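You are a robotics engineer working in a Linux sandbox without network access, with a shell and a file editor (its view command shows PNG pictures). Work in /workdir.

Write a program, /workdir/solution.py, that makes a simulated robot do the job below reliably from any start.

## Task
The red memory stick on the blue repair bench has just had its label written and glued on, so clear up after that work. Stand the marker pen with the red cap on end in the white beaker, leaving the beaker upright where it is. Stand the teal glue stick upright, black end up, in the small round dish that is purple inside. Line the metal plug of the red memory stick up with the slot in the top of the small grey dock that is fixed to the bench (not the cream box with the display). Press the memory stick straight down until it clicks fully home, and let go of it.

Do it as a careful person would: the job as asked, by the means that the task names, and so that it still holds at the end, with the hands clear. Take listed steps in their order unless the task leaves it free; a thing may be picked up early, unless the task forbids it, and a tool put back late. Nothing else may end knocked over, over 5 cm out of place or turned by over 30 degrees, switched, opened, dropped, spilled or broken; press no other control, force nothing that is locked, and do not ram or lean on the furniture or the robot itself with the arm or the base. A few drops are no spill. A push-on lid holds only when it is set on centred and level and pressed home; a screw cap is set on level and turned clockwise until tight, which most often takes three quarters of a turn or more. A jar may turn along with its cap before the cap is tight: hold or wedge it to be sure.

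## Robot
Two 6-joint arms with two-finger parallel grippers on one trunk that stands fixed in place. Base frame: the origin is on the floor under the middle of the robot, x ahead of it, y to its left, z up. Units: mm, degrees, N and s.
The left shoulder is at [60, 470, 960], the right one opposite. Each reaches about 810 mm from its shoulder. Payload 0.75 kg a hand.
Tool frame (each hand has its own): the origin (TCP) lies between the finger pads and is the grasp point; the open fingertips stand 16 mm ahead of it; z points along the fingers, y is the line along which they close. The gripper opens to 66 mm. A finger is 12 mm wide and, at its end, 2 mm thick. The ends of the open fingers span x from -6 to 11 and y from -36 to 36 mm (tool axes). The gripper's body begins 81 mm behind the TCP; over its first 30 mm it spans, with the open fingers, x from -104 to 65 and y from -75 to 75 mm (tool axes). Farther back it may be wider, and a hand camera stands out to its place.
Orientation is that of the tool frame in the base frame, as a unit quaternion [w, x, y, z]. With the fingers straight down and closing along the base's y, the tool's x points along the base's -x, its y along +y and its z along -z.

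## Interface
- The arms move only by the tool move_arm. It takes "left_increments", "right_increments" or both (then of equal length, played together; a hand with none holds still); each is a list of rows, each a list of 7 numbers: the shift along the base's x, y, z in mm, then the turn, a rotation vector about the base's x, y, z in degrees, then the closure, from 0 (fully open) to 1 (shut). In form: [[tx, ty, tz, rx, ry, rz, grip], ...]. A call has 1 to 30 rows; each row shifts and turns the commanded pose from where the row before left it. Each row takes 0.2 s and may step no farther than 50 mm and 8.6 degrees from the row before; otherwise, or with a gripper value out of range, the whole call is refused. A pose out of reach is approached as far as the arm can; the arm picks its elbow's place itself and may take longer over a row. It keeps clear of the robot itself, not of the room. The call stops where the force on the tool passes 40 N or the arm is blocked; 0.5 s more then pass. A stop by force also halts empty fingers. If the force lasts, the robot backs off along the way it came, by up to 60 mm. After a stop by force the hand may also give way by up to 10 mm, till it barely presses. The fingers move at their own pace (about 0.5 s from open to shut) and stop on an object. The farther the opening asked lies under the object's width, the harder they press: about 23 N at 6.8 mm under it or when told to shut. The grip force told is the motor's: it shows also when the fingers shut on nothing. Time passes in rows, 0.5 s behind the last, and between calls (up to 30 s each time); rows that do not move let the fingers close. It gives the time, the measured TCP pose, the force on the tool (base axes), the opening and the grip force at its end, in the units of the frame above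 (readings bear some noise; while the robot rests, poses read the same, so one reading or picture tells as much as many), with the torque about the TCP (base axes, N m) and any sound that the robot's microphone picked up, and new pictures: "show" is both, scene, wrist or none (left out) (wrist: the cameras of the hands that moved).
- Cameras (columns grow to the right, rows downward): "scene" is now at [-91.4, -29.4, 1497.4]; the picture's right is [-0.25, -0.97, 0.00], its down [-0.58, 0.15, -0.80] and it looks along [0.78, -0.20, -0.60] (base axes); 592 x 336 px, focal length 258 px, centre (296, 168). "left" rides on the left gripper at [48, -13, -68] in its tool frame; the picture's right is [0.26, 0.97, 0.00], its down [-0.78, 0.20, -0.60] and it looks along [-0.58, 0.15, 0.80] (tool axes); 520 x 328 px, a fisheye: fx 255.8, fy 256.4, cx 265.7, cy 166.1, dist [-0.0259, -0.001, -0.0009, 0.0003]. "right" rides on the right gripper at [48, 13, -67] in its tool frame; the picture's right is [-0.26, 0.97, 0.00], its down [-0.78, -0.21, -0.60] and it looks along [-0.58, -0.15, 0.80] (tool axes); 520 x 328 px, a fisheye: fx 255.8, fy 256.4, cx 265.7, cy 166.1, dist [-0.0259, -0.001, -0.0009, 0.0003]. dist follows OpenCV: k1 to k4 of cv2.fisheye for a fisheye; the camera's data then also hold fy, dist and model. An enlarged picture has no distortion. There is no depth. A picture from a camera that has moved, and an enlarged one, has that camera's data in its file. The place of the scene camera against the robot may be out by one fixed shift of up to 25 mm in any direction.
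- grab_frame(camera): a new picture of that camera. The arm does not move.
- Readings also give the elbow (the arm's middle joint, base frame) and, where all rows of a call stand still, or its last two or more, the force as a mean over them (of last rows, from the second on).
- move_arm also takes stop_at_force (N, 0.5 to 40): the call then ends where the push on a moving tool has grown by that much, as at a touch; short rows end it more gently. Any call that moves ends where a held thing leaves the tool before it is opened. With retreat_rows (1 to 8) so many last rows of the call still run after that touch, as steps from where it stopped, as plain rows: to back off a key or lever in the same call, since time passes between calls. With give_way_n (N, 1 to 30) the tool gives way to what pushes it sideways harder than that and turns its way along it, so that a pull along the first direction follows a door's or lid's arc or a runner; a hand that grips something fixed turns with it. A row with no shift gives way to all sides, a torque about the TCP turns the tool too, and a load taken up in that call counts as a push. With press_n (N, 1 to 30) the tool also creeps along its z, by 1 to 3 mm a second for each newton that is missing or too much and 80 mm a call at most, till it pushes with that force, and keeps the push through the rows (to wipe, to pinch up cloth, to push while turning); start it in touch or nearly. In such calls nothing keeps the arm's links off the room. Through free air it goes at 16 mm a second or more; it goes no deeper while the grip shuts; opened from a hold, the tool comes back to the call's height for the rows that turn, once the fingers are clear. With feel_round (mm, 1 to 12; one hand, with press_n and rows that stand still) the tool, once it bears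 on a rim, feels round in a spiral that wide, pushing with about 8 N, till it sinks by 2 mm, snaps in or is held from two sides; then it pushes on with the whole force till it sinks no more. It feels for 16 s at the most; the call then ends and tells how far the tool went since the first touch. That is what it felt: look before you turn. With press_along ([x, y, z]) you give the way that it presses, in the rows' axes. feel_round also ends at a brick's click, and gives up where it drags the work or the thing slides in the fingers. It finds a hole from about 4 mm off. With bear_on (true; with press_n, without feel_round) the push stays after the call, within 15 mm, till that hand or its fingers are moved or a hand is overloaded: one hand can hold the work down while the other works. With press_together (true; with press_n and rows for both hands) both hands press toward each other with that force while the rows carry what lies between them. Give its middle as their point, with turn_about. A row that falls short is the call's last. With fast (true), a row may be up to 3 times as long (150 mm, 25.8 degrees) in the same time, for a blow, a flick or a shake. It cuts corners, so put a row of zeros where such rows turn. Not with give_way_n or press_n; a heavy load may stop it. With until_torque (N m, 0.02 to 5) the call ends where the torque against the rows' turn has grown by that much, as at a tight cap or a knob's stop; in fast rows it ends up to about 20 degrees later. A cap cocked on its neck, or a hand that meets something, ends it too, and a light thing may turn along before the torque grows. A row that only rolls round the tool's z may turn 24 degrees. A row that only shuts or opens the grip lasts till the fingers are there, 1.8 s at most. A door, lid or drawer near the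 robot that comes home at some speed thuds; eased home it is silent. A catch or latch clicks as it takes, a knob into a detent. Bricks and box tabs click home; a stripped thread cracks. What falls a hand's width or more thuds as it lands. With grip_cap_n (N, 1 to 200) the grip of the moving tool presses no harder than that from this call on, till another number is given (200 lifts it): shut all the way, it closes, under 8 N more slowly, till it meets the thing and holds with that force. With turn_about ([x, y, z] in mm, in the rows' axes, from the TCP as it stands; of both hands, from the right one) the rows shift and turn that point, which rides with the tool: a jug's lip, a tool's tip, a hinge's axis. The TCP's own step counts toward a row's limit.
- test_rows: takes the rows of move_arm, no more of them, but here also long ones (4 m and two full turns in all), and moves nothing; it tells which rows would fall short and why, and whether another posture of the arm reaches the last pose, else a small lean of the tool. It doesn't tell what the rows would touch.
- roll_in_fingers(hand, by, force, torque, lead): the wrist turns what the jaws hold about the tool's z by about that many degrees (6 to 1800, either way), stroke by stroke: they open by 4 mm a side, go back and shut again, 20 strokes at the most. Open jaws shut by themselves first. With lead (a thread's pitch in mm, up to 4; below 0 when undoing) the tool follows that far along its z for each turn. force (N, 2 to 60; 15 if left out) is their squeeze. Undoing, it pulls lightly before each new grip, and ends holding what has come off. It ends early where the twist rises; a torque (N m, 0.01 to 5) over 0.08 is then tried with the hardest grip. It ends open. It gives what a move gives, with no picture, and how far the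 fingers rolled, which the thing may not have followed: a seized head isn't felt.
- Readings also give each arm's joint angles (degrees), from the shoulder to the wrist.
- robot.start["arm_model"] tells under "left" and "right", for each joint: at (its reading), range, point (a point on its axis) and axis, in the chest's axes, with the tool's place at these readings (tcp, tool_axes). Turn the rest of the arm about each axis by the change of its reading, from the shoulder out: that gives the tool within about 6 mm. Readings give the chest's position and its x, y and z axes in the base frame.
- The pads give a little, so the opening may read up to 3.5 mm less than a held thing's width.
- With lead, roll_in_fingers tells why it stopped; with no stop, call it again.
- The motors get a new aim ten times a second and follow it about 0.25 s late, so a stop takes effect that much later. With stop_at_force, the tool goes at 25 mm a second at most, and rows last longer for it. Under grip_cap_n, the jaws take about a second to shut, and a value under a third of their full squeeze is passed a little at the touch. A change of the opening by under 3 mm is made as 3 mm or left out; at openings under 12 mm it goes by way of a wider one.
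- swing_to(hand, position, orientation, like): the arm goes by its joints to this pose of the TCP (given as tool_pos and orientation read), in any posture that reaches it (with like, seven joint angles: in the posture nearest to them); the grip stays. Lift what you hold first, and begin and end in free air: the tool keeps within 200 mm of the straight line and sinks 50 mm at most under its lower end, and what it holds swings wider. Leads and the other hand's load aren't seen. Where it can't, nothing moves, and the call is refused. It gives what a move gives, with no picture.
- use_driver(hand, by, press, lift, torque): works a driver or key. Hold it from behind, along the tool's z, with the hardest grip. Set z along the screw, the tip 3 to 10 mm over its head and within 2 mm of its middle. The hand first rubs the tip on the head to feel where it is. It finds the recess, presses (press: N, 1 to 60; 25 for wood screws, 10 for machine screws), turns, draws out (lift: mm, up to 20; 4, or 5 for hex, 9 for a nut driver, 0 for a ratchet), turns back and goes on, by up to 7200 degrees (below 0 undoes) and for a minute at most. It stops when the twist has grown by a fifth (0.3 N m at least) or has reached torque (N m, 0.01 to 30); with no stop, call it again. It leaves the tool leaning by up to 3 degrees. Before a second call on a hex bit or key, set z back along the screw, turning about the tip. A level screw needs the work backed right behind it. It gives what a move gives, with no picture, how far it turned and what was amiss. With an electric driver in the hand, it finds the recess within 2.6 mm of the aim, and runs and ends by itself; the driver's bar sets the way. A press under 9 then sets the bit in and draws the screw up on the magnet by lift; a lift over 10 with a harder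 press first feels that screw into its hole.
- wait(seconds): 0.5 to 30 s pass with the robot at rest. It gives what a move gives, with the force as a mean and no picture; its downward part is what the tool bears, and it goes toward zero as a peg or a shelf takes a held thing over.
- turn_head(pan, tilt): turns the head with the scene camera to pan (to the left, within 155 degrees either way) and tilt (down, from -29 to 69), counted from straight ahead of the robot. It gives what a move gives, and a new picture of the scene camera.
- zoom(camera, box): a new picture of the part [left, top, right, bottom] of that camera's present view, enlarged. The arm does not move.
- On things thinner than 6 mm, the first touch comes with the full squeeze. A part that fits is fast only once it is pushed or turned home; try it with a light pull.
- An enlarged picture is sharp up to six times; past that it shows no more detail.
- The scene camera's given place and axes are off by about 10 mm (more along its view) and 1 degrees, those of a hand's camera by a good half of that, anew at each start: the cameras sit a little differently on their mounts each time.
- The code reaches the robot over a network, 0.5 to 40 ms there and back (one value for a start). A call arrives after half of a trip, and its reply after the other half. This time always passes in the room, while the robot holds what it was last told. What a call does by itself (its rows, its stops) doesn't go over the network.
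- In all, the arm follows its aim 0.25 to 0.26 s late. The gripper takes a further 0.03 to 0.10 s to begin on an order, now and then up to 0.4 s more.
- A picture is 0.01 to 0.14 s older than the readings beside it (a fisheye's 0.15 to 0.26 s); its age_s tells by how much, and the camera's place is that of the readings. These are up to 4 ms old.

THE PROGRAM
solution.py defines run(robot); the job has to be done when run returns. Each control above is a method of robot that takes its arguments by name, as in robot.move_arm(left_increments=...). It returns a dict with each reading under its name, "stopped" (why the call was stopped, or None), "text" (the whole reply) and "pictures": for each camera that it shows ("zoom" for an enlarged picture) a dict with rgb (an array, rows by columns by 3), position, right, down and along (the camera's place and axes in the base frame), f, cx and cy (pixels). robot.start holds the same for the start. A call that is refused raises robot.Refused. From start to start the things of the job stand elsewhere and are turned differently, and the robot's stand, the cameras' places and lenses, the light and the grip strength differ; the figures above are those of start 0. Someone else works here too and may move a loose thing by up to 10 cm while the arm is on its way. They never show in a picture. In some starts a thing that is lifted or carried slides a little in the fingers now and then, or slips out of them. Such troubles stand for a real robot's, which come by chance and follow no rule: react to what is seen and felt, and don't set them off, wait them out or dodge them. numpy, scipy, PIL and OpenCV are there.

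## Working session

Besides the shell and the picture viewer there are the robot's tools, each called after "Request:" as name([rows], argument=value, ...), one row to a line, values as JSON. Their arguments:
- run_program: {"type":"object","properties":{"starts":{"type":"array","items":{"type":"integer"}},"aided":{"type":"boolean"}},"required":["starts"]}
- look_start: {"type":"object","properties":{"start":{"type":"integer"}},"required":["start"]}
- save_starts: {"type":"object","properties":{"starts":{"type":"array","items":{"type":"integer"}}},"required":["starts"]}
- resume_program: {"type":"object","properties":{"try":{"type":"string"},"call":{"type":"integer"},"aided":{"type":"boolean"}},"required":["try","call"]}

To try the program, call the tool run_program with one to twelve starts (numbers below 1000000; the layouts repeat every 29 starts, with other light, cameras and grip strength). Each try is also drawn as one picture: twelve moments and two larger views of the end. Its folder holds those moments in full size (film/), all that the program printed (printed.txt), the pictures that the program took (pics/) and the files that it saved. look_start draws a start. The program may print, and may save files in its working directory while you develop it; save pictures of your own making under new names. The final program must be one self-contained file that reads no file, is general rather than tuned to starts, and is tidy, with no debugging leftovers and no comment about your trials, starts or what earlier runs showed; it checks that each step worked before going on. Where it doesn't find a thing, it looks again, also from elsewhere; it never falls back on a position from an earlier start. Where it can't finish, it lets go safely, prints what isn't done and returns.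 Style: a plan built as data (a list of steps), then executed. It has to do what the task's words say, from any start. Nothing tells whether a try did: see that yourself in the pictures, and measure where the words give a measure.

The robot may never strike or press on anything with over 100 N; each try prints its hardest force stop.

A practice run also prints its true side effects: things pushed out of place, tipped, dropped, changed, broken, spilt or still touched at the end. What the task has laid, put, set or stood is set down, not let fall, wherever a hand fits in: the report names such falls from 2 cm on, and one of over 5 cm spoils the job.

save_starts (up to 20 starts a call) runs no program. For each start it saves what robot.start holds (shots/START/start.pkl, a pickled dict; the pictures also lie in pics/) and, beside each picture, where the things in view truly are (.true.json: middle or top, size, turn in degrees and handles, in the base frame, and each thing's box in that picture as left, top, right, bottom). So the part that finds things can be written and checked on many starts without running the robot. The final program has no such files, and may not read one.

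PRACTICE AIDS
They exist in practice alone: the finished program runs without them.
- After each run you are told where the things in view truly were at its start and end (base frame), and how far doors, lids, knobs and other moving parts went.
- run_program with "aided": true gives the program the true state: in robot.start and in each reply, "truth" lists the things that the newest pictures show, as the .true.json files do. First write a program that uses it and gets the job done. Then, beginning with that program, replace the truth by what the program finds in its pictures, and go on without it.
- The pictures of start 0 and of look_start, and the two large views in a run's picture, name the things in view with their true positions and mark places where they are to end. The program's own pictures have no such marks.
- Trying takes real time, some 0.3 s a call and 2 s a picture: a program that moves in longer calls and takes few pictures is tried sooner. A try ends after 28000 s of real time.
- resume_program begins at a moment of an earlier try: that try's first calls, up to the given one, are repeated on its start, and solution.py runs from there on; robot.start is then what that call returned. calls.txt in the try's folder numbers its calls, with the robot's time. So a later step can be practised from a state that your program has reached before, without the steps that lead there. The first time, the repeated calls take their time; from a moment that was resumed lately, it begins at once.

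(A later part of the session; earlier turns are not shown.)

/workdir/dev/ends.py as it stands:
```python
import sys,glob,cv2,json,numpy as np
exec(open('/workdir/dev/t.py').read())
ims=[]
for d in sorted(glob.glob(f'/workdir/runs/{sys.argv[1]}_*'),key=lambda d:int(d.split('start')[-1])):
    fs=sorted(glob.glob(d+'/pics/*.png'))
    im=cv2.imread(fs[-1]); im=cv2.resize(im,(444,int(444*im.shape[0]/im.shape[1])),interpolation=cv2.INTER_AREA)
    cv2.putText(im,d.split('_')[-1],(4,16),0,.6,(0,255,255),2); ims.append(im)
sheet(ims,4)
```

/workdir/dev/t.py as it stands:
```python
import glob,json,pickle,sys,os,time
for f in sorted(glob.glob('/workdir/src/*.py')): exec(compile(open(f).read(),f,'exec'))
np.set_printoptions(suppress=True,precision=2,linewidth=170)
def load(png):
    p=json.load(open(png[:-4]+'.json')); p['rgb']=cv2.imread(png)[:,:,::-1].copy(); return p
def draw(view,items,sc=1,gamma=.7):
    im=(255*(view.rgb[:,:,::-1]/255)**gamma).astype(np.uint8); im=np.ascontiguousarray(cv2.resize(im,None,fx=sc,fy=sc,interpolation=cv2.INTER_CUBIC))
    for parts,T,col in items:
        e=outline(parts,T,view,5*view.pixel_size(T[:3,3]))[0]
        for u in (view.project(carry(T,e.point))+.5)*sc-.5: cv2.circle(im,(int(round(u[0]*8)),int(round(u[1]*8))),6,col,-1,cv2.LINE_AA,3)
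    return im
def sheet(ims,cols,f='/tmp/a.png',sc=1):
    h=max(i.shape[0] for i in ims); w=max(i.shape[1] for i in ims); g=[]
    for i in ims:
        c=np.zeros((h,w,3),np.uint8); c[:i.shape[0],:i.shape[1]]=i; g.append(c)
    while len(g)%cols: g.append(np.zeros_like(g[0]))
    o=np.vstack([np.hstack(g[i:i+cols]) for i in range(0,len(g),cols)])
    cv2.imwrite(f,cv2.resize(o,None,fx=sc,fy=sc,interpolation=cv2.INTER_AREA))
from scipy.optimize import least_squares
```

```bash
cd /workdir; cat src/d_view.py; ls runs | tail -30
```

```text
# ------------------------------------------------------------------ seeing

# Ranges of log(red / green), log(blue / green) and log(green), each taken against the bench top.
ANY = (-9, 9)
COLOURS = {
    "bench": [((-0.14, 0.12), (-0.07, 0.07), (-0.6, 0.5))],
    "red": [((0.85, 9), ANY, ANY)],
    "teal": [((-9, -0.25), (-0.1, 0.3), (-1.8, 0.4)), ((-9, -0.15), (-0.1, 0.3), (-0.25, 0.4))],
    "purple": [((0.15, 0.85), (0.17, 9), (-1.7, 9))],
    "white": [((0.15, 0.48), (-0.15, 0.06), (-0.3, 9))],
    "cream": [((0.18, 0.55), (-0.42, -0.125), (-1.0, 9))],
    "grey": [((0.13, 0.45), (-0.15, 0.08), (-1.4, 0.3)), ((-0.14, 0.45), (-0.17, 0.12), (-2.0, -0.75))],
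    "metal": [((0.1, 0.6), (-0.25, 0.1), ANY)],
    "black": [(ANY, ANY, (-9, -0.85))],
}
BENCH_AGAINST_GREY = np.float32([-0.34, 0.12, -0.3])
COLOUR_BLUR = np.array([0.1, 0.05, 0.25], np.float32)
SHADOW = 6.0   # how far the shadow beside a thing may take on its colour

Fit = namedtuple("Fit", "pose like evidence")


def bench_hues(hues, expected=None):
    """The colour that the lit bench top has in a picture, near an expected one.

    In a camera's first picture, which is mostly of grey walls and floor, these tell the colour cast.
    """
    if expected is None:
        expected = np.median(hues[hues[..., 2] >= np.median(hues[..., 2])], axis=0) + BENCH_AGAINST_GREY
    near = hues[((hues - expected > [-0.25, -0.11, -0.9]) & (hues - expected < [0.15, 0.14, 9])).all(-1)]
    if near.size < 0.02 * hues.size:
        return expected
    return np.median(near[near[:, 2] > np.percentile(near[:, 2], 90) - 0.45], axis=0)


class View:
    """A picture with the place and the lens of its camera."""

    def __init__(self, picture, camera=None, bench=None):
        self.camera = camera_pose(picture) if camera is None else camera
        self.rgb = np.asarray(picture["rgb"], np.float32)
        self.size = np.array(self.rgb.shape[1::-1])
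        self.focal = np.array([picture["f"], picture.get("fy", picture["f"])])
        self.centre = np.array([picture["cx"], picture["cy"]]) - 0.5
        self.dist = picture["dist"] if picture.get("model") == "fisheye" else None
        blurred = cv2.GaussianBlur(self.rgb, (0, 0), 0.8)
        self.smooth = np.sqrt(blurred + 10)
        hues = np.log(blurred + 4) @ np.array([[1, 0, 0], [-1, -1, 1], [0, 1, 0]], np.float32)
        self.bench = bench_hues(hues, bench)
        self.hues = hues - self.bench
        self.masks = {}

    @property
    def eye(self):
        return self.camera[:3, 3]

    def mask(self, colour):
        """How well each pixel has this colour, from 0 to 1."""
        if colour not in self.masks:
            within = [np.minimum(self.hues - low, high - self.hues) / COLOUR_BLUR
                      for low, high in np.float32(COLOURS[colour]).swapaxes(1, 2)]
            self.masks[colour] = np.clip(np.array(within) + 0.5, 0, 1).prod(-1).max(0)
        return self.masks[colour]

    def bent(self, theta):
        return theta * np.polyval([*self.dist[::-1], 1], theta ** 2)

    def project(self, points):
        """The pixels at which points show."""
        c = (np.asarray(points) - self.eye) @ self.camera[:3, :3]
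        if self.dist is None:
            return self.centre + self.focal * c[..., :2] / np.maximum(c[..., 2:], 1e-3)
        r = np.hypot(c[..., :1], c[..., 1:2]) + 1e-9
        return self.centre + self.focal * c[..., :2] / r * self.bent(np.arctan2(r, c[..., 2:]))

    def inside(self, pixels, margin=0):
        return ((pixels >= margin) & (pixels <= self.size - 1 - margin)).all(-1)

    def pixel_size(self, point):
        """How many mm a pixel spans at a point."""
        return np.linalg.norm(point - self.eye) / self.focal[0]


def camera_pose(picture):
    axes = np.c_[picture["right"], picture["down"], picture["along"]]
    return pose(picture["position"], Rotation.from_matrix(axes).as_matrix())


def sample(image, pixels):
    """The picture's values at an array of pixel positions with two or more axes."""
    at = np.clip(pixels, -1, 9999).astype(np.float32).reshape(len(pixels), -1, 2)
    values = cv2.remap(image, at, None, cv2.INTER_LINEAR, borderMode=cv2.BORDER_REPLICATE)
    return values.reshape(pixels.shape[:-1] + image.shape[2:])


def outline(parts, T, view, spacing, blockers=()):
    """The edges of a thing that nothing hides from a view, in the thing's frame."""
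    eye, found = carry(inv(T), view.eye), []
    for number, part in enumerate(parts):
        edges = part.edges(eye, spacing, number)
        keep = np.ones(len(edges.point), bool)
        for other in parts:
            if other is not part:
                keep &= ~other.hides(edges.point, eye)
        found.append([column[keep] for column in edges])
    edges = Edges(*map(np.concatenate, zip(*found)))
    keep = np.ones(len(edges.point), bool)
    for other, place in blockers:
        keep &= ~other.hides(carry(inv(place) @ T, edges.point), carry(inv(place), view.eye), 0.5)
    return Edges(*[column[keep] for column in edges]), len(keep)


def contrast(parts, T, view, width, shifts=np.zeros((1, 3)), blockers=()):
    """How well the thing's colours end at its outline, from 0 to 1, for each shift of its pose.

    Whatever is hidden or outside the picture is left out, as long as a third of the outline remains.
    """
    edges, whole = outline(parts, T, view, max(1.5 * width, 3.0), blockers)
    total, count = np.zeros(len(shifts)), np.zeros(len(shifts))
    for number, part in enumerate(parts):
        own = edges.rim & (edges.part == number)
        if part.colour and own.any():
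            thickness = np.ptp(part.corners, axis=0).min()
            inward = min(width, 0.4 * thickness) if thickness > 1 else width
            pixels = [view.project(carry(T, edges.point[own] + by * edges.outward[own]) + shifts[:, None])
                      for by in (-inward, width, width + SHADOW)]
            inner, outer, beyond = (sample(view.mask(part.colour), at) for at in pixels)
            seen = view.inside(pixels[0]) & view.inside(pixels[1])
            total += (seen * inner * (1 - 0.8 * np.minimum(outer, beyond))).sum(1)
            count += seen.sum(1)
    visible = count / max(count.max(), 1) * len(edges.point) / max(whole, 1)
    return total / np.maximum(count, 1) * np.minimum(1, 3 * visible)


def match(parts, T, view, edges, reach, by_colour):
    """For each edge point, the nearest strong step across the edge: normal, offset, weight."""
    pixels = view.project(carry(T, edges.point))
    normals = unit(view.project(carry(T, edges.point + 0.1 * edges.direction)) - pixels)[:, ::-1] * [1, -1]
    normals *= np.sign(((view.project(carry(T, edges.point + 0.1 * edges.outward)) - pixels) * normals).sum(1))[:, None]
    along = np.arange(-reach - 1, reach + 2)[:, None, None] * normals[:, None, None]
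    aside = np.array([-1.5, 0, 1.5])[:, None] * (normals[:, None, None, ::-1] * [1, -1])
    at = pixels[:, None, None] + along + aside
    if by_colour:
        strength = np.zeros((len(at), 2 * reach + 1))
        for number, part in enumerate(parts):
            own = edges.rim & (edges.part == number)
            if part.colour and own.any():
                profile = gaussian_filter1d(sample(view.mask(part.colour), at[own]).mean(2), 1 + reach / 12)
                strength[own] = (profile[:, :-2] - profile[:, 2:]).clip(0) * (3 + reach / 4)
    else:
        profile = sample(view.smooth, at).mean(2)
        strength = np.linalg.norm(profile[:, 2:] - profile[:, :-2], axis=-1)
    before, here, after = strength[:, :-2], strength[:, 1:-1], strength[:, 2:]
    offsets = np.arange(1 - reach, reach)
    merit = ((here >= before) & (here > after)) * np.tanh(here / 1.2) * np.exp(-(offsets / (0.7 * reach)) ** 2)
    best = np.arange(len(at)), merit.argmax(1)
    fine = 0.5 * (before - after)[best] / np.minimum((before - 2 * here + after)[best], -1e-6)
    weight = np.tanh(np.maximum(here[best] - 0.12, 0) / 0.5) * (merit[best] > 0) * view.inside(pixels, 3)
    return normals, offsets[best[1]] + fine.clip(-0.5, 0.5), weight


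def fit(parts, T, view, spread, slack, blockers=(), colours=True):
    """Refines a thing's pose, first on the borders of its colours and then on all of its edges.

    spread holds the six deviations (mm, degrees) by which the pose may stray from the given one;
    slack is how far in mm the edges may lie from where they are first sought.
    """
    expected, spread = T, np.array(spread, float)
    for number, shrink in enumerate((1, 1, 0.7, 0.5, 0.35, 0.3, 0.2, 0, 0, 0)):
        pixel = view.pixel_size(T[:3, 3])
        edges, _ = outline(parts, T, view, 4 * pixel, blockers)
        if len(edges.point) < 8:
            break
        reach = int(np.clip(shrink * slack / pixel, 3, 48))
        normals, offset, weight = match(parts, T, view, edges, reach, colours and number < 5)
        pixels = view.project(carry(T, edges.point))
        slopes = np.stack([((view.project(carry(varied(T, 0.01 * e), edges.point)) - pixels) * normals).sum(1)
                           for e in np.eye(6)], 1) / 0.01
        stray, change, left = straying(T, expected), np.zeros(6), 0.5 * offset
        for _ in range(3):
            trust = np.sqrt(weight / (1 + (left / (0.2 * reach)) ** 2)) / (0.5 * reach)
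            change = np.linalg.lstsq(np.vstack([slopes * trust[:, None], np.diag(1 / spread)]),
                                     np.r_[offset * trust, -stray / spread], rcond=None)[0]
            left = offset - slopes @ change
        T = varied(T, change)
    return T


def likeness(parts, T, view, blockers=(), handicap=0.0):
    """How well a thing in this pose agrees with the picture, in colours and edges, from 0 to 1.

    Also the weight of evidence for it, which grows with the length of outline that agrees.
    """
    pixel = view.pixel_size(T[:3, 3])
    edges, _ = outline(parts, T, view, 4 * pixel, blockers)
    if len(edges.point) < 8:
        return Fit(T, 0.0, -np.inf)
    _, offset, weight = match(parts, T, view, edges, 4, False)
    points = carry(T, edges.point)
    seen = view.inside(view.project(points), 3) & edges.rim
    sharp = (weight * np.exp(-(offset / 2) ** 2))[seen]
    colour = contrast(parts, T, view, max(1.5, 2.5 * pixel), blockers=blockers)[0]
    length = pixel / np.linalg.norm(points[seen] - view.eye, axis=1)
    return Fit(T, np.sqrt(colour * sharp.sum() / max(seen.sum(), edges.rim.sum() / 3, 1)),
               np.sqrt(colour) * (length * (sharp - 0.35 - handicap)).sum())


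def search(parts, poses, view, radius, width, blockers=(), keep=4):
    """The best few of the poses given, each shifted over the bench by up to radius."""
    steps = np.arange(-radius, radius + 0.1, 0.7 * width)
    shifts = np.array([(x, y, 0) for x in steps for y in steps if np.hypot(x, y) <= radius + width])
    found = []
    for T in poses:
        near = shifts[view.inside(view.project(T[:3, 3] + shifts), -20)]
        if len(near):
            scores = contrast(parts, T, view, width, near, blockers)
            found.append((scores.max(), shifted(T, near[scores.argmax()])))
    best = []
    for score, T in sorted(found, key=lambda item: -item[0]):
        if score > 0.15 and len(best) < keep and not any(close(T, B, 4 * width, 25) for B in best):
            best.append(T)
    return best


036_start104
036_start105
036_start106
036_start107
036_start108
036_start109
036_start110
036_start111
037_start103
037_start110
038_start103
039_start103
040_start112
040_start113
040_start114
040_start115
040_start116
040_start117
040_start118
040_start119
040_start120
040_start121
040_start122
040_start123
041_start121
042_start121
043_start121
044_start121
045_start5
046_start5
```

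Request:
run_program(starts=[124,125,126,127,128,150,179,132,142,145,152,208])

```text
start 124: the program ran to its end; ended at 258 s after 178 calls; force stops 0; side effects: none; picture: runs/047_start124/film.png
truly, at the start (base frame, mm): marker pen middle [578.0, -83.0, 909.0], turned -123.0 degrees; rinsing beaker middle [653.0, -177.0, 960.0], turned -139.0 degrees; bed glue dauber middle [605.0, 194.0, 949.0], turned -117.0 degrees; glue dish middle [561.0, 29.0, 906.0], turned 120.0 degrees; memory stick dock middle [622.0, 127.0, 915.0], turned -135.0 degrees
truly, at the end (base frame, mm): marker pen middle [651.0, -174.0, 971.0], turned -2.0 degrees; rinsing beaker middle [653.0, -177.0, 960.0], turned -139.0 degrees; bed glue dauber middle [559.0, 29.0, 952.0], turned -118.0 degrees; glue dish middle [561.0, 29.0, 906.0], turned 120.0 degrees; memory stick dock middle [622.0, 127.0, 915.0], turned -135.0 degrees
truly, parts that move: writer copy button slides from 0 (shut) to 3 (open) mm: -0 at the start, -0 to -0 on the way, -0 at the end; writer file dial turns from 0 (shut) to 120 (open) degrees: 0 at the start, 0 to 0 on the way, 0 at the end; laptop power button slides from 0 (shut) to 2 (open) mm: -0 at the start, -0 to -0 on the way, -0 at the end
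Done: stand the marker pen in the beaker
Done: stand the glue stick in the dish
Done: press the memory stick into the dock

start 125: the program ran to its end; ended at 374 s after 242 calls; force stops 0; side effects: none; picture: runs/047_start125/film.png
truly, at the start (base frame, mm): marker pen middle [451.0, -66.0, 909.0], turned 141.0 degrees; rinsing beaker middle [598.0, -142.0, 960.0], turned -34.0 degrees; bed glue dauber middle [490.0, 26.0, 949.0], turned 139.0 degrees; glue dish middle [571.0, 44.0, 906.0], turned 37.0 degrees; memory stick dock middle [552.0, 127.0, 915.0], turned -135.0 degrees; first aid cabinet door middle [429.0, -642.0, 1530.0], turned to 0.0 degrees (shut 0.0, open 105.0)
truly, at the end (base frame, mm): marker pen middle [613.0, -137.0, 970.0], turned 22.0 degrees; rinsing beaker middle [598.0, -142.0, 960.0], turned -34.0 degrees; bed glue dauber middle [570.0, 44.0, 952.0], turned 155.0 degrees; glue dish middle [571.0, 44.0, 906.0], turned 37.0 degrees; memory stick dock middle [552.0, 127.0, 915.0], turned -135.0 degrees
truly, parts that move: first aid cabinet door turns from 0 (shut) to 105 (open) degrees: 0 at the start, 0 to 0 on the way, 0 at the end; writer file dial turns from 0 (shut) to 120 (open) degrees: 0 at the start, 0 to 0 on the way, 0 at the end; laptop power button slides from 0 (shut) to 2 (open) mm: -0 at the start, -0 to -0 on the way, -0 at the end; writer copy button slides from 0 (shut) to 3 (open) mm: -0 at the start, -0 to -0 on the way, -0 at the end
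Trouble: the right arm was stopped in row 8 (right hand): the held thing left the tool; the commanded pose is now the measured one
Trouble: the left arm was stopped in row 6 (left hand): the held thing left the tool; the commanded pose is now the measured one
Done: stand the marker pen in the beaker
Done: stand the glue stick in the dish
Done: press the memory stick into the dock

start 126: the program ran to its end; ended at 331 s after 206 calls; force stops 0; side effects: none; picture: runs/047_start126/film.png
truly, at the start (base frame, mm): marker pen middle [523.0, -28.0, 909.0], turned 135.0 degrees; rinsing beaker middle [638.0, -129.0, 960.0], turned -105.0 degrees; bed glue dauber middle [484.0, 175.0, 949.0], turned -53.0 degrees; glue dish middle [549.0, 69.0, 906.0], turned 126.0 degrees; memory stick dock middle [587.0, 163.0, 915.0], turned -135.0 degrees; memory stick middle [453.0, 85.0, 904.0], turned 135.0 degrees; first aid cabinet door middle [464.0, -606.0, 1530.0], turned to 0.0 degrees (shut 0.0, open 105.0)
truly, at the end (base frame, mm): marker pen middle [652.0, -127.0, 970.0], turned 13.0 degrees; rinsing beaker middle [638.0, -129.0, 960.0], turned -105.0 degrees; bed glue dauber middle [548.0, 71.0, 952.0], turned -79.0 degrees; glue dish middle [549.0, 69.0, 906.0], turned 126.0 degrees; memory stick dock middle [587.0, 163.0, 915.0], turned -135.0 degrees; memory stick middle [587.0, 163.0, 946.0], turned 43.0 degrees; timing belt middle [742.0, 332.0, 903.0], turned -133.0 degrees
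truly, parts that move: first aid cabinet door turns from 0 (shut) to 105 (open) degrees: 0 at the start, 0 to 0 on the way, 0 at the end; writer file dial turns from 0 (shut) to 120 (open) degrees: 0 at the start, 0 to 0 on the way, 0 at the end; writer copy button slides from 0 (shut) to 3 (open) mm: -0 at the start, -0 to -0 on the way, -0 at the end; laptop power button slides from 0 (shut) to 2 (open) mm: -0 at the start, -0 to -0 on the way, -0 at the end
Trouble: the right arm was stopped in row 1 (right hand): the held thing left the tool; the commanded pose is now the measured one
Done: stand the marker pen in the beaker
Done: stand the glue stick in the dish
Done: press the memory stick into the dock

start 127: the program ran to its end; ended at 231 s after 146 calls; force stops 1, the hardest at 40 N; side effects: none; picture: runs/047_start127/film.png
truly, at the start (base frame, mm): marker pen middle [479.0, -91.0, 909.0], turned -24.0 degrees; rinsing beaker middle [657.0, -207.0, 960.0], turned 42.0 degrees; bed glue dauber middle [489.0, 110.0, 949.0], turned 40.0 degrees; glue dish middle [572.0, 2.0, 906.0], turned -171.0 degrees; memory stick dock middle [587.0, 92.0, 915.0], turned -135.0 degrees
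truly, at the end (base frame, mm): marker pen middle [655.0, -208.0, 971.0], turned 35.0 degrees; rinsing beaker middle [657.0, -207.0, 960.0], turned 42.0 degrees; bed glue dauber middle [570.0, 6.0, 952.0], turned -5.0 degrees; glue dish middle [572.0, 2.0, 906.0], turned -171.0 degrees; memory stick dock middle [587.0, 92.0, 915.0], turned -135.0 degrees
truly, parts that move: writer file dial turns from 0 (shut) to 120 (open) degrees: 0 at the start, 0 to 0 on the way, 0 at the end; writer copy button slides from 0 (shut) to 3 (open) mm: -0 at the start, -0 to -0 on the way, -0 at the end; laptop power button slides from 0 (shut) to 2 (open) mm: -0 at the start, -0 to -0 on the way, -0 at the end
Done: stand the marker pen in the beaker
Done: stand the glue stick in the dish
Done: press the memory stick into the dock

start 128: the program ran to its end; ended at 438 s after 286 calls; force stops 0; side effects: none; picture: runs/047_start128/film.png
truly, at the start (base frame, mm): marker pen middle [488.0, -86.0, 909.0], turned -17.0 degrees; rinsing beaker middle [677.0, -238.0, 960.0], turned 47.0 degrees; bed glue dauber middle [515.0, 196.0, 949.0], turned -66.0 degrees; glue dish middle [616.0, 83.0, 906.0], turned -176.0 degrees; memory stick dock middle [552.0, 127.0, 915.0], turned -135.0 degrees
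truly, at the end (base frame, mm): marker pen middle [675.0, -235.0, 971.0], turned -4.0 degrees; rinsing beaker middle [677.0, -238.0, 960.0], turned 47.0 degrees; bed glue dauber middle [615.0, 83.0, 952.0], turned -142.0 degrees; glue dish middle [616.0, 83.0, 906.0], turned -176.0 degrees; memory stick dock middle [552.0, 127.0, 915.0], turned -135.0 degrees
truly, parts that move: writer file dial turns from 0 (shut) to 120 (open) degrees: 0 at the start, 0 to 0 on the way, 0 at the end; laptop lid turns from 0 (shut) to 125 (open) degrees: 108.1 at the start, 108.1 to 108.1 on the way, 108.1 at the end; writer copy button slides from 0 (shut) to 3 (open) mm: -0 at the start, -0 to -0 on the way, -0 at the end
Trouble: the left arm was stopped in row 6 (left hand): the held thing left the tool; the commanded pose is now the measured one
Trouble: the memory stick cannot be brought to its place as it is held
Trouble: the memory stick cannot be brought to its place as it is held
Done: stand the marker pen in the beaker
Done: stand the glue stick in the dish
Done: press the memory stick into the dock

start 150: the program ran to its end; ended at 255 s after 168 calls; force stops 0; side effects: none; picture: runs/047_start150/film.png
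truly, at the start (base frame, mm): marker pen middle [521.0, -43.0, 909.0], turned -36.0 degrees; rinsing beaker middle [680.0, -175.0, 960.0], turned 106.0 degrees; bed glue dauber middle [564.0, 216.0, 949.0], turned 39.0 degrees; glue dish middle [524.0, 76.0, 906.0], turned 136.0 degrees; memory stick dock middle [587.0, 163.0, 915.0], turned -135.0 degrees
truly, at the end (base frame, mm): marker pen middle [678.0, -172.0, 971.0], turned 27.0 degrees; rinsing beaker middle [680.0, -175.0, 960.0], turned 106.0 degrees; bed glue dauber middle [524.0, 76.0, 952.0], turned 38.0 degrees; glue dish middle [524.0, 76.0, 906.0], turned 136.0 degrees; memory stick dock middle [587.0, 163.0, 915.0], turned -135.0 degrees
truly, parts that move: writer copy button slides from 0 (shut) to 3 (open) mm: -0 at the start, -0 to -0 on the way, -0 at the end; writer file dial turns from 0 (shut) to 120 (open) degrees: 0 at the start, 0 to 0 on the way, 0 at the end; laptop power button slides from 0 (shut) to 2 (open) mm: -0 at the start, -0 to -0 on the way, -0 at the end
Done: stand the marker pen in the beaker
Done: stand the glue stick in the dish
Done: press the memory stick into the dock

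start 179: the program ran to its end; ended at 278 s after 176 calls; force stops 0; side effects: none; picture: runs/047_start179/film.png
truly, at the start (base frame, mm): marker pen middle [521.0, -43.0, 909.0], turned -36.0 degrees; rinsing beaker middle [680.0, -175.0, 960.0], turned 106.0 degrees; bed glue dauber middle [564.0, 216.0, 949.0], turned 39.0 degrees; glue dish middle [524.0, 76.0, 906.0], turned 136.0 degrees; memory stick dock middle [587.0, 163.0, 915.0], turned -135.0 degrees; first aid cabinet door middle [464.0, -606.0, 1530.0], turned to 0.0 degrees (shut 0.0, open 105.0)
truly, at the end (base frame, mm): marker pen middle [676.0, -170.0, 971.0], turned 24.0 degrees; rinsing beaker middle [680.0, -175.0, 960.0], turned 106.0 degrees; bed glue dauber middle [525.0, 78.0, 952.0], turned 39.0 degrees; glue dish middle [524.0, 76.0, 906.0], turned 136.0 degrees; memory stick dock middle [587.0, 163.0, 915.0], turned -135.0 degrees
truly, parts that move: first aid cabinet door turns from 0 (shut) to 105 (open) degrees: 0 at the start, 0 to 0 on the way, 0 at the end; writer file dial turns from 0 (shut) to 120 (open) degrees: 0 at the start, 0 to 0 on the way, 0 at the end; writer copy button slides from 0 (shut) to 3 (open) mm: -0 at the start, -0 to -0 on the way, -0 at the end; laptop power button slides from 0 (shut) to 2 (open) mm: -0 at the start, -0 to -0 on the way, -0 at the end
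Done: stand the marker pen in the beaker
Done: stand the glue stick in the dish
Done: press the memory stick into the dock

start 132: the program ran to its end; ended at 211 s after 135 calls; force stops 0; side effects: none; picture: runs/047_start132/film.png
truly, at the start (base frame, mm): marker pen middle [542.0, -122.0, 909.0], turned 95.0 degrees; rinsing beaker middle [661.0, -238.0, 960.0], turned 66.0 degrees; bed glue dauber middle [445.0, 98.0, 949.0], turned 94.0 degrees; glue dish middle [506.0, 18.0, 906.0], turned -171.0 degrees; memory stick dock middle [552.0, 127.0, 915.0], turned -135.0 degrees; first aid cabinet door middle [429.0, -642.0, 1530.0], turned to 0.0 degrees (shut 0.0, open 105.0)
truly, at the end (base frame, mm): marker pen middle [660.0, -238.0, 971.0], turned 22.0 degrees; rinsing beaker middle [661.0, -238.0, 960.0], turned 66.0 degrees; bed glue dauber middle [506.0, 19.0, 952.0], turned 77.0 degrees; glue dish middle [506.0, 18.0, 906.0], turned -171.0 degrees; memory stick dock middle [552.0, 127.0, 915.0], turned -135.0 degrees
truly, parts that move: first aid cabinet door turns from 0 (shut) to 105 (open) degrees: 0 at the start, 0 to 0 on the way, 0 at the end; writer copy button slides from 0 (shut) to 3 (open) mm: -0 at the start, -0 to -0 on the way, -0 at the end; writer file dial turns from 0 (shut) to 120 (open) degrees: 0 at the start, 0 to 0 on the way, 0 at the end; laptop power button slides from 0 (shut) to 2 (open) mm: -0 at the start, -0 to -0 on the way, -0 at the end
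Done: stand the marker pen in the beaker
Done: stand the glue stick in the dish
Done: press the memory stick into the dock

start 142: the program ran to its end; ended at 204 s after 134 calls; force stops 0; side effects: none; picture: runs/047_start142/film.png
truly, at the start (base frame, mm): marker pen middle [576.0, -129.0, 908.0], turned -105.0 degrees; rinsing beaker middle [653.0, -232.0, 960.0], turned 3.0 degrees; bed glue dauber middle [535.0, 82.0, 949.0], turned -160.0 degrees; glue dish middle [580.0, 8.0, 906.0], turned -164.0 degrees; memory stick dock middle [587.0, 92.0, 915.0], turned -135.0 degrees
truly, at the end (base frame, mm): marker pen middle [650.0, -231.0, 971.0], turned 45.0 degrees; rinsing beaker middle [653.0, -232.0, 960.0], turned 3.0 degrees; bed glue dauber middle [579.0, 8.0, 952.0], turned 155.0 degrees; glue dish middle [580.0, 8.0, 906.0], turned -164.0 degrees; memory stick dock middle [587.0, 92.0, 915.0], turned -135.0 degrees
truly, parts that move: writer copy button slides from 0 (shut) to 3 (open) mm: -0 at the start, -0 to -0 on the way, -0 at the end; writer file dial turns from 0 (shut) to 120 (open) degrees: 0 at the start, 0 to 0 on the way, 0 at the end; laptop power button slides from 0 (shut) to 2 (open) mm: -0 at the start, -0 to -0 on the way, -0 at the end
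Done: stand the marker pen in the beaker
Done: stand the glue stick in the dish
Done: press the memory stick into the dock

start 145: the program ran to its end; ended at 257 s after 155 calls; force stops 0; side effects: none; picture: runs/047_start145/film.png
truly, at the start (base frame, mm): marker pen middle [486.0, -71.0, 909.0], turned -39.0 degrees; rinsing beaker middle [645.0, -221.0, 960.0], turned 78.0 degrees; bed glue dauber middle [455.0, 93.0, 949.0], turned -10.0 degrees; glue dish middle [536.0, 0.0, 906.0], turned 169.0 degrees; memory stick dock middle [552.0, 127.0, 915.0], turned -135.0 degrees; first aid cabinet door middle [429.0, -642.0, 1530.0], turned to 0.0 degrees (shut 0.0, open 105.0)
truly, at the end (base frame, mm): marker pen middle [642.0, -216.0, 971.0], turned 14.0 degrees; rinsing beaker middle [645.0, -221.0, 960.0], turned 78.0 degrees; bed glue dauber middle [535.0, 0.0, 952.0], turned 20.0 degrees; glue dish middle [536.0, 0.0, 906.0], turned 169.0 degrees; memory stick dock middle [552.0, 127.0, 915.0], turned -135.0 degrees
truly, parts that move: first aid cabinet door turns from 0 (shut) to 105 (open) degrees: 0 at the start, 0 to 0 on the way, 0 at the end; writer file dial turns from 0 (shut) to 120 (open) degrees: 0 at the start, 0 to 0 on the way, 0 at the end; writer copy button slides from 0 (shut) to 3 (open) mm: -0 at the start, -0 to -0 on the way, -0 at the end; laptop power button slides from 0 (shut) to 2 (open) mm: -0 at the start, -0 to -0 on the way, -0 at the end
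Done: stand the marker pen in the beaker
Done: stand the glue stick in the dish
Done: press the memory stick into the dock

start 152: the program ran to its end; ended at 402 s after 230 calls; force stops 0; side effects: none; picture: runs/047_start152/film.png
truly, at the start (base frame, mm): marker pen middle [481.0, -14.0, 909.0], turned -37.0 degrees; rinsing beaker middle [697.0, -205.0, 960.0], turned -98.0 degrees; bed glue dauber middle [545.0, 226.0, 949.0], turned -86.0 degrees; glue dish middle [530.0, 52.0, 906.0], turned 51.0 degrees; memory stick dock middle [587.0, 163.0, 915.0], turned -135.0 degrees; first aid cabinet door middle [464.0, -606.0, 1530.0], turned to 0.0 degrees (shut 0.0, open 105.0)
truly, at the end (base frame, mm): rinsing beaker middle [697.0, -205.0, 960.0], turned -98.0 degrees; bed glue dauber middle [528.0, 52.0, 952.0], turned -100.0 degrees; glue dish middle [530.0, 52.0, 906.0], turned 51.0 degrees; memory stick dock middle [587.0, 163.0, 915.0], turned -135.0 degrees
truly, parts that move: first aid cabinet door turns from 0 (shut) to 105 (open) degrees: 0 at the start, 0 to 0 on the way, 0 at the end; writer file dial turns from 0 (shut) to 120 (open) degrees: 0 at the start, 0 to 0 on the way, 0 at the end; writer copy button slides from 0 (shut) to 3 (open) mm: -0 at the start, -0 to -0 on the way, -0 at the end; laptop power button slides from 0 (shut) to 2 (open) mm: -0 at the start, -0 to -0 on the way, -0 at the end
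Trouble: the right arm was stopped in row 5 (right hand): the held thing left the tool; the commanded pose is now the measured one
Trouble: the left arm was stopped in row 6 (left hand): the held thing left the tool; the commanded pose is now the measured one
Done: stand the marker pen in the beaker
Done: stand the glue stick in the dish
Done: press the memory stick into the dock

start 208: the program ran to its end; ended at 266 s after 173 calls; force stops 0; side effects: none; picture: runs/047_start208/film.png
truly, at the start (base frame, mm): marker pen middle [521.0, -43.0, 909.0], turned -36.0 degrees; rinsing beaker middle [680.0, -175.0, 960.0], turned 106.0 degrees; bed glue dauber middle [564.0, 216.0, 949.0], turned 39.0 degrees; glue dish middle [524.0, 76.0, 906.0], turned 136.0 degrees; memory stick dock middle [587.0, 163.0, 915.0], turned -135.0 degrees; first aid cabinet door middle [464.0, -606.0, 1530.0], turned to 0.0 degrees (shut 0.0, open 105.0)
truly, at the end (base frame, mm): marker pen middle [676.0, -169.0, 971.0], turned 26.0 degrees; rinsing beaker middle [680.0, -175.0, 960.0], turned 106.0 degrees; bed glue dauber middle [523.0, 77.0, 952.0], turned 34.0 degrees; glue dish middle [524.0, 76.0, 906.0], turned 136.0 degrees; memory stick dock middle [587.0, 163.0, 915.0], turned -135.0 degrees
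truly, parts that move: first aid cabinet door turns from 0 (shut) to 105 (open) degrees: 0 at the start, 0 to 0 on the way, 0 at the end; writer file dial turns from 0 (shut) to 120 (open) degrees: 0 at the start, 0 to 0 on the way, 0 at the end; writer copy button slides from 0 (shut) to 3 (open) mm: -0 at the start, -0 to -0 on the way, -0 at the end; laptop power button slides from 0 (shut) to 2 (open) mm: -0 at the start, -0 to -0 on the way, -0 at the end
Done: stand the marker pen in the beaker
Done: stand the glue stick in the dish
Done: press the memory stick into the dock
```

```bash
cd /workdir; python3 dev/ends.py 047; ls runs/047_start152 runs/047_start152/film; ls runs/047_start152/pics | tail -12; grep -n -i "stop\|force" runs/047_start127/calls.txt | head; head -5 runs/047_start127/calls.txt
```

```text
runs/047_start152:
calls.txt
film
film.png
pics
printed.txt
solution.py

runs/047_start152/film:
00_0s.png
01_11s.png
02_39s.png
03_62s.png
04_104s.png
05_126s.png
06_170s.png
07_210s.png
08_256s.png
09_301s.png
10_349s.png
11_402s.png
251_zoom.json
251_zoom.png
252_zoom.json
252_zoom.png
253_zoom.json
253_zoom.png
254_zoom.json
254_zoom.png
255_zoom.json
255_zoom.png
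256_zoom.json
256_zoom.png
1 2.3 s move_arm
2 4.0 s move_arm
3 4.0 s grab_frame
4 5.0 s zoom
5 5.5 s grab_frame
```

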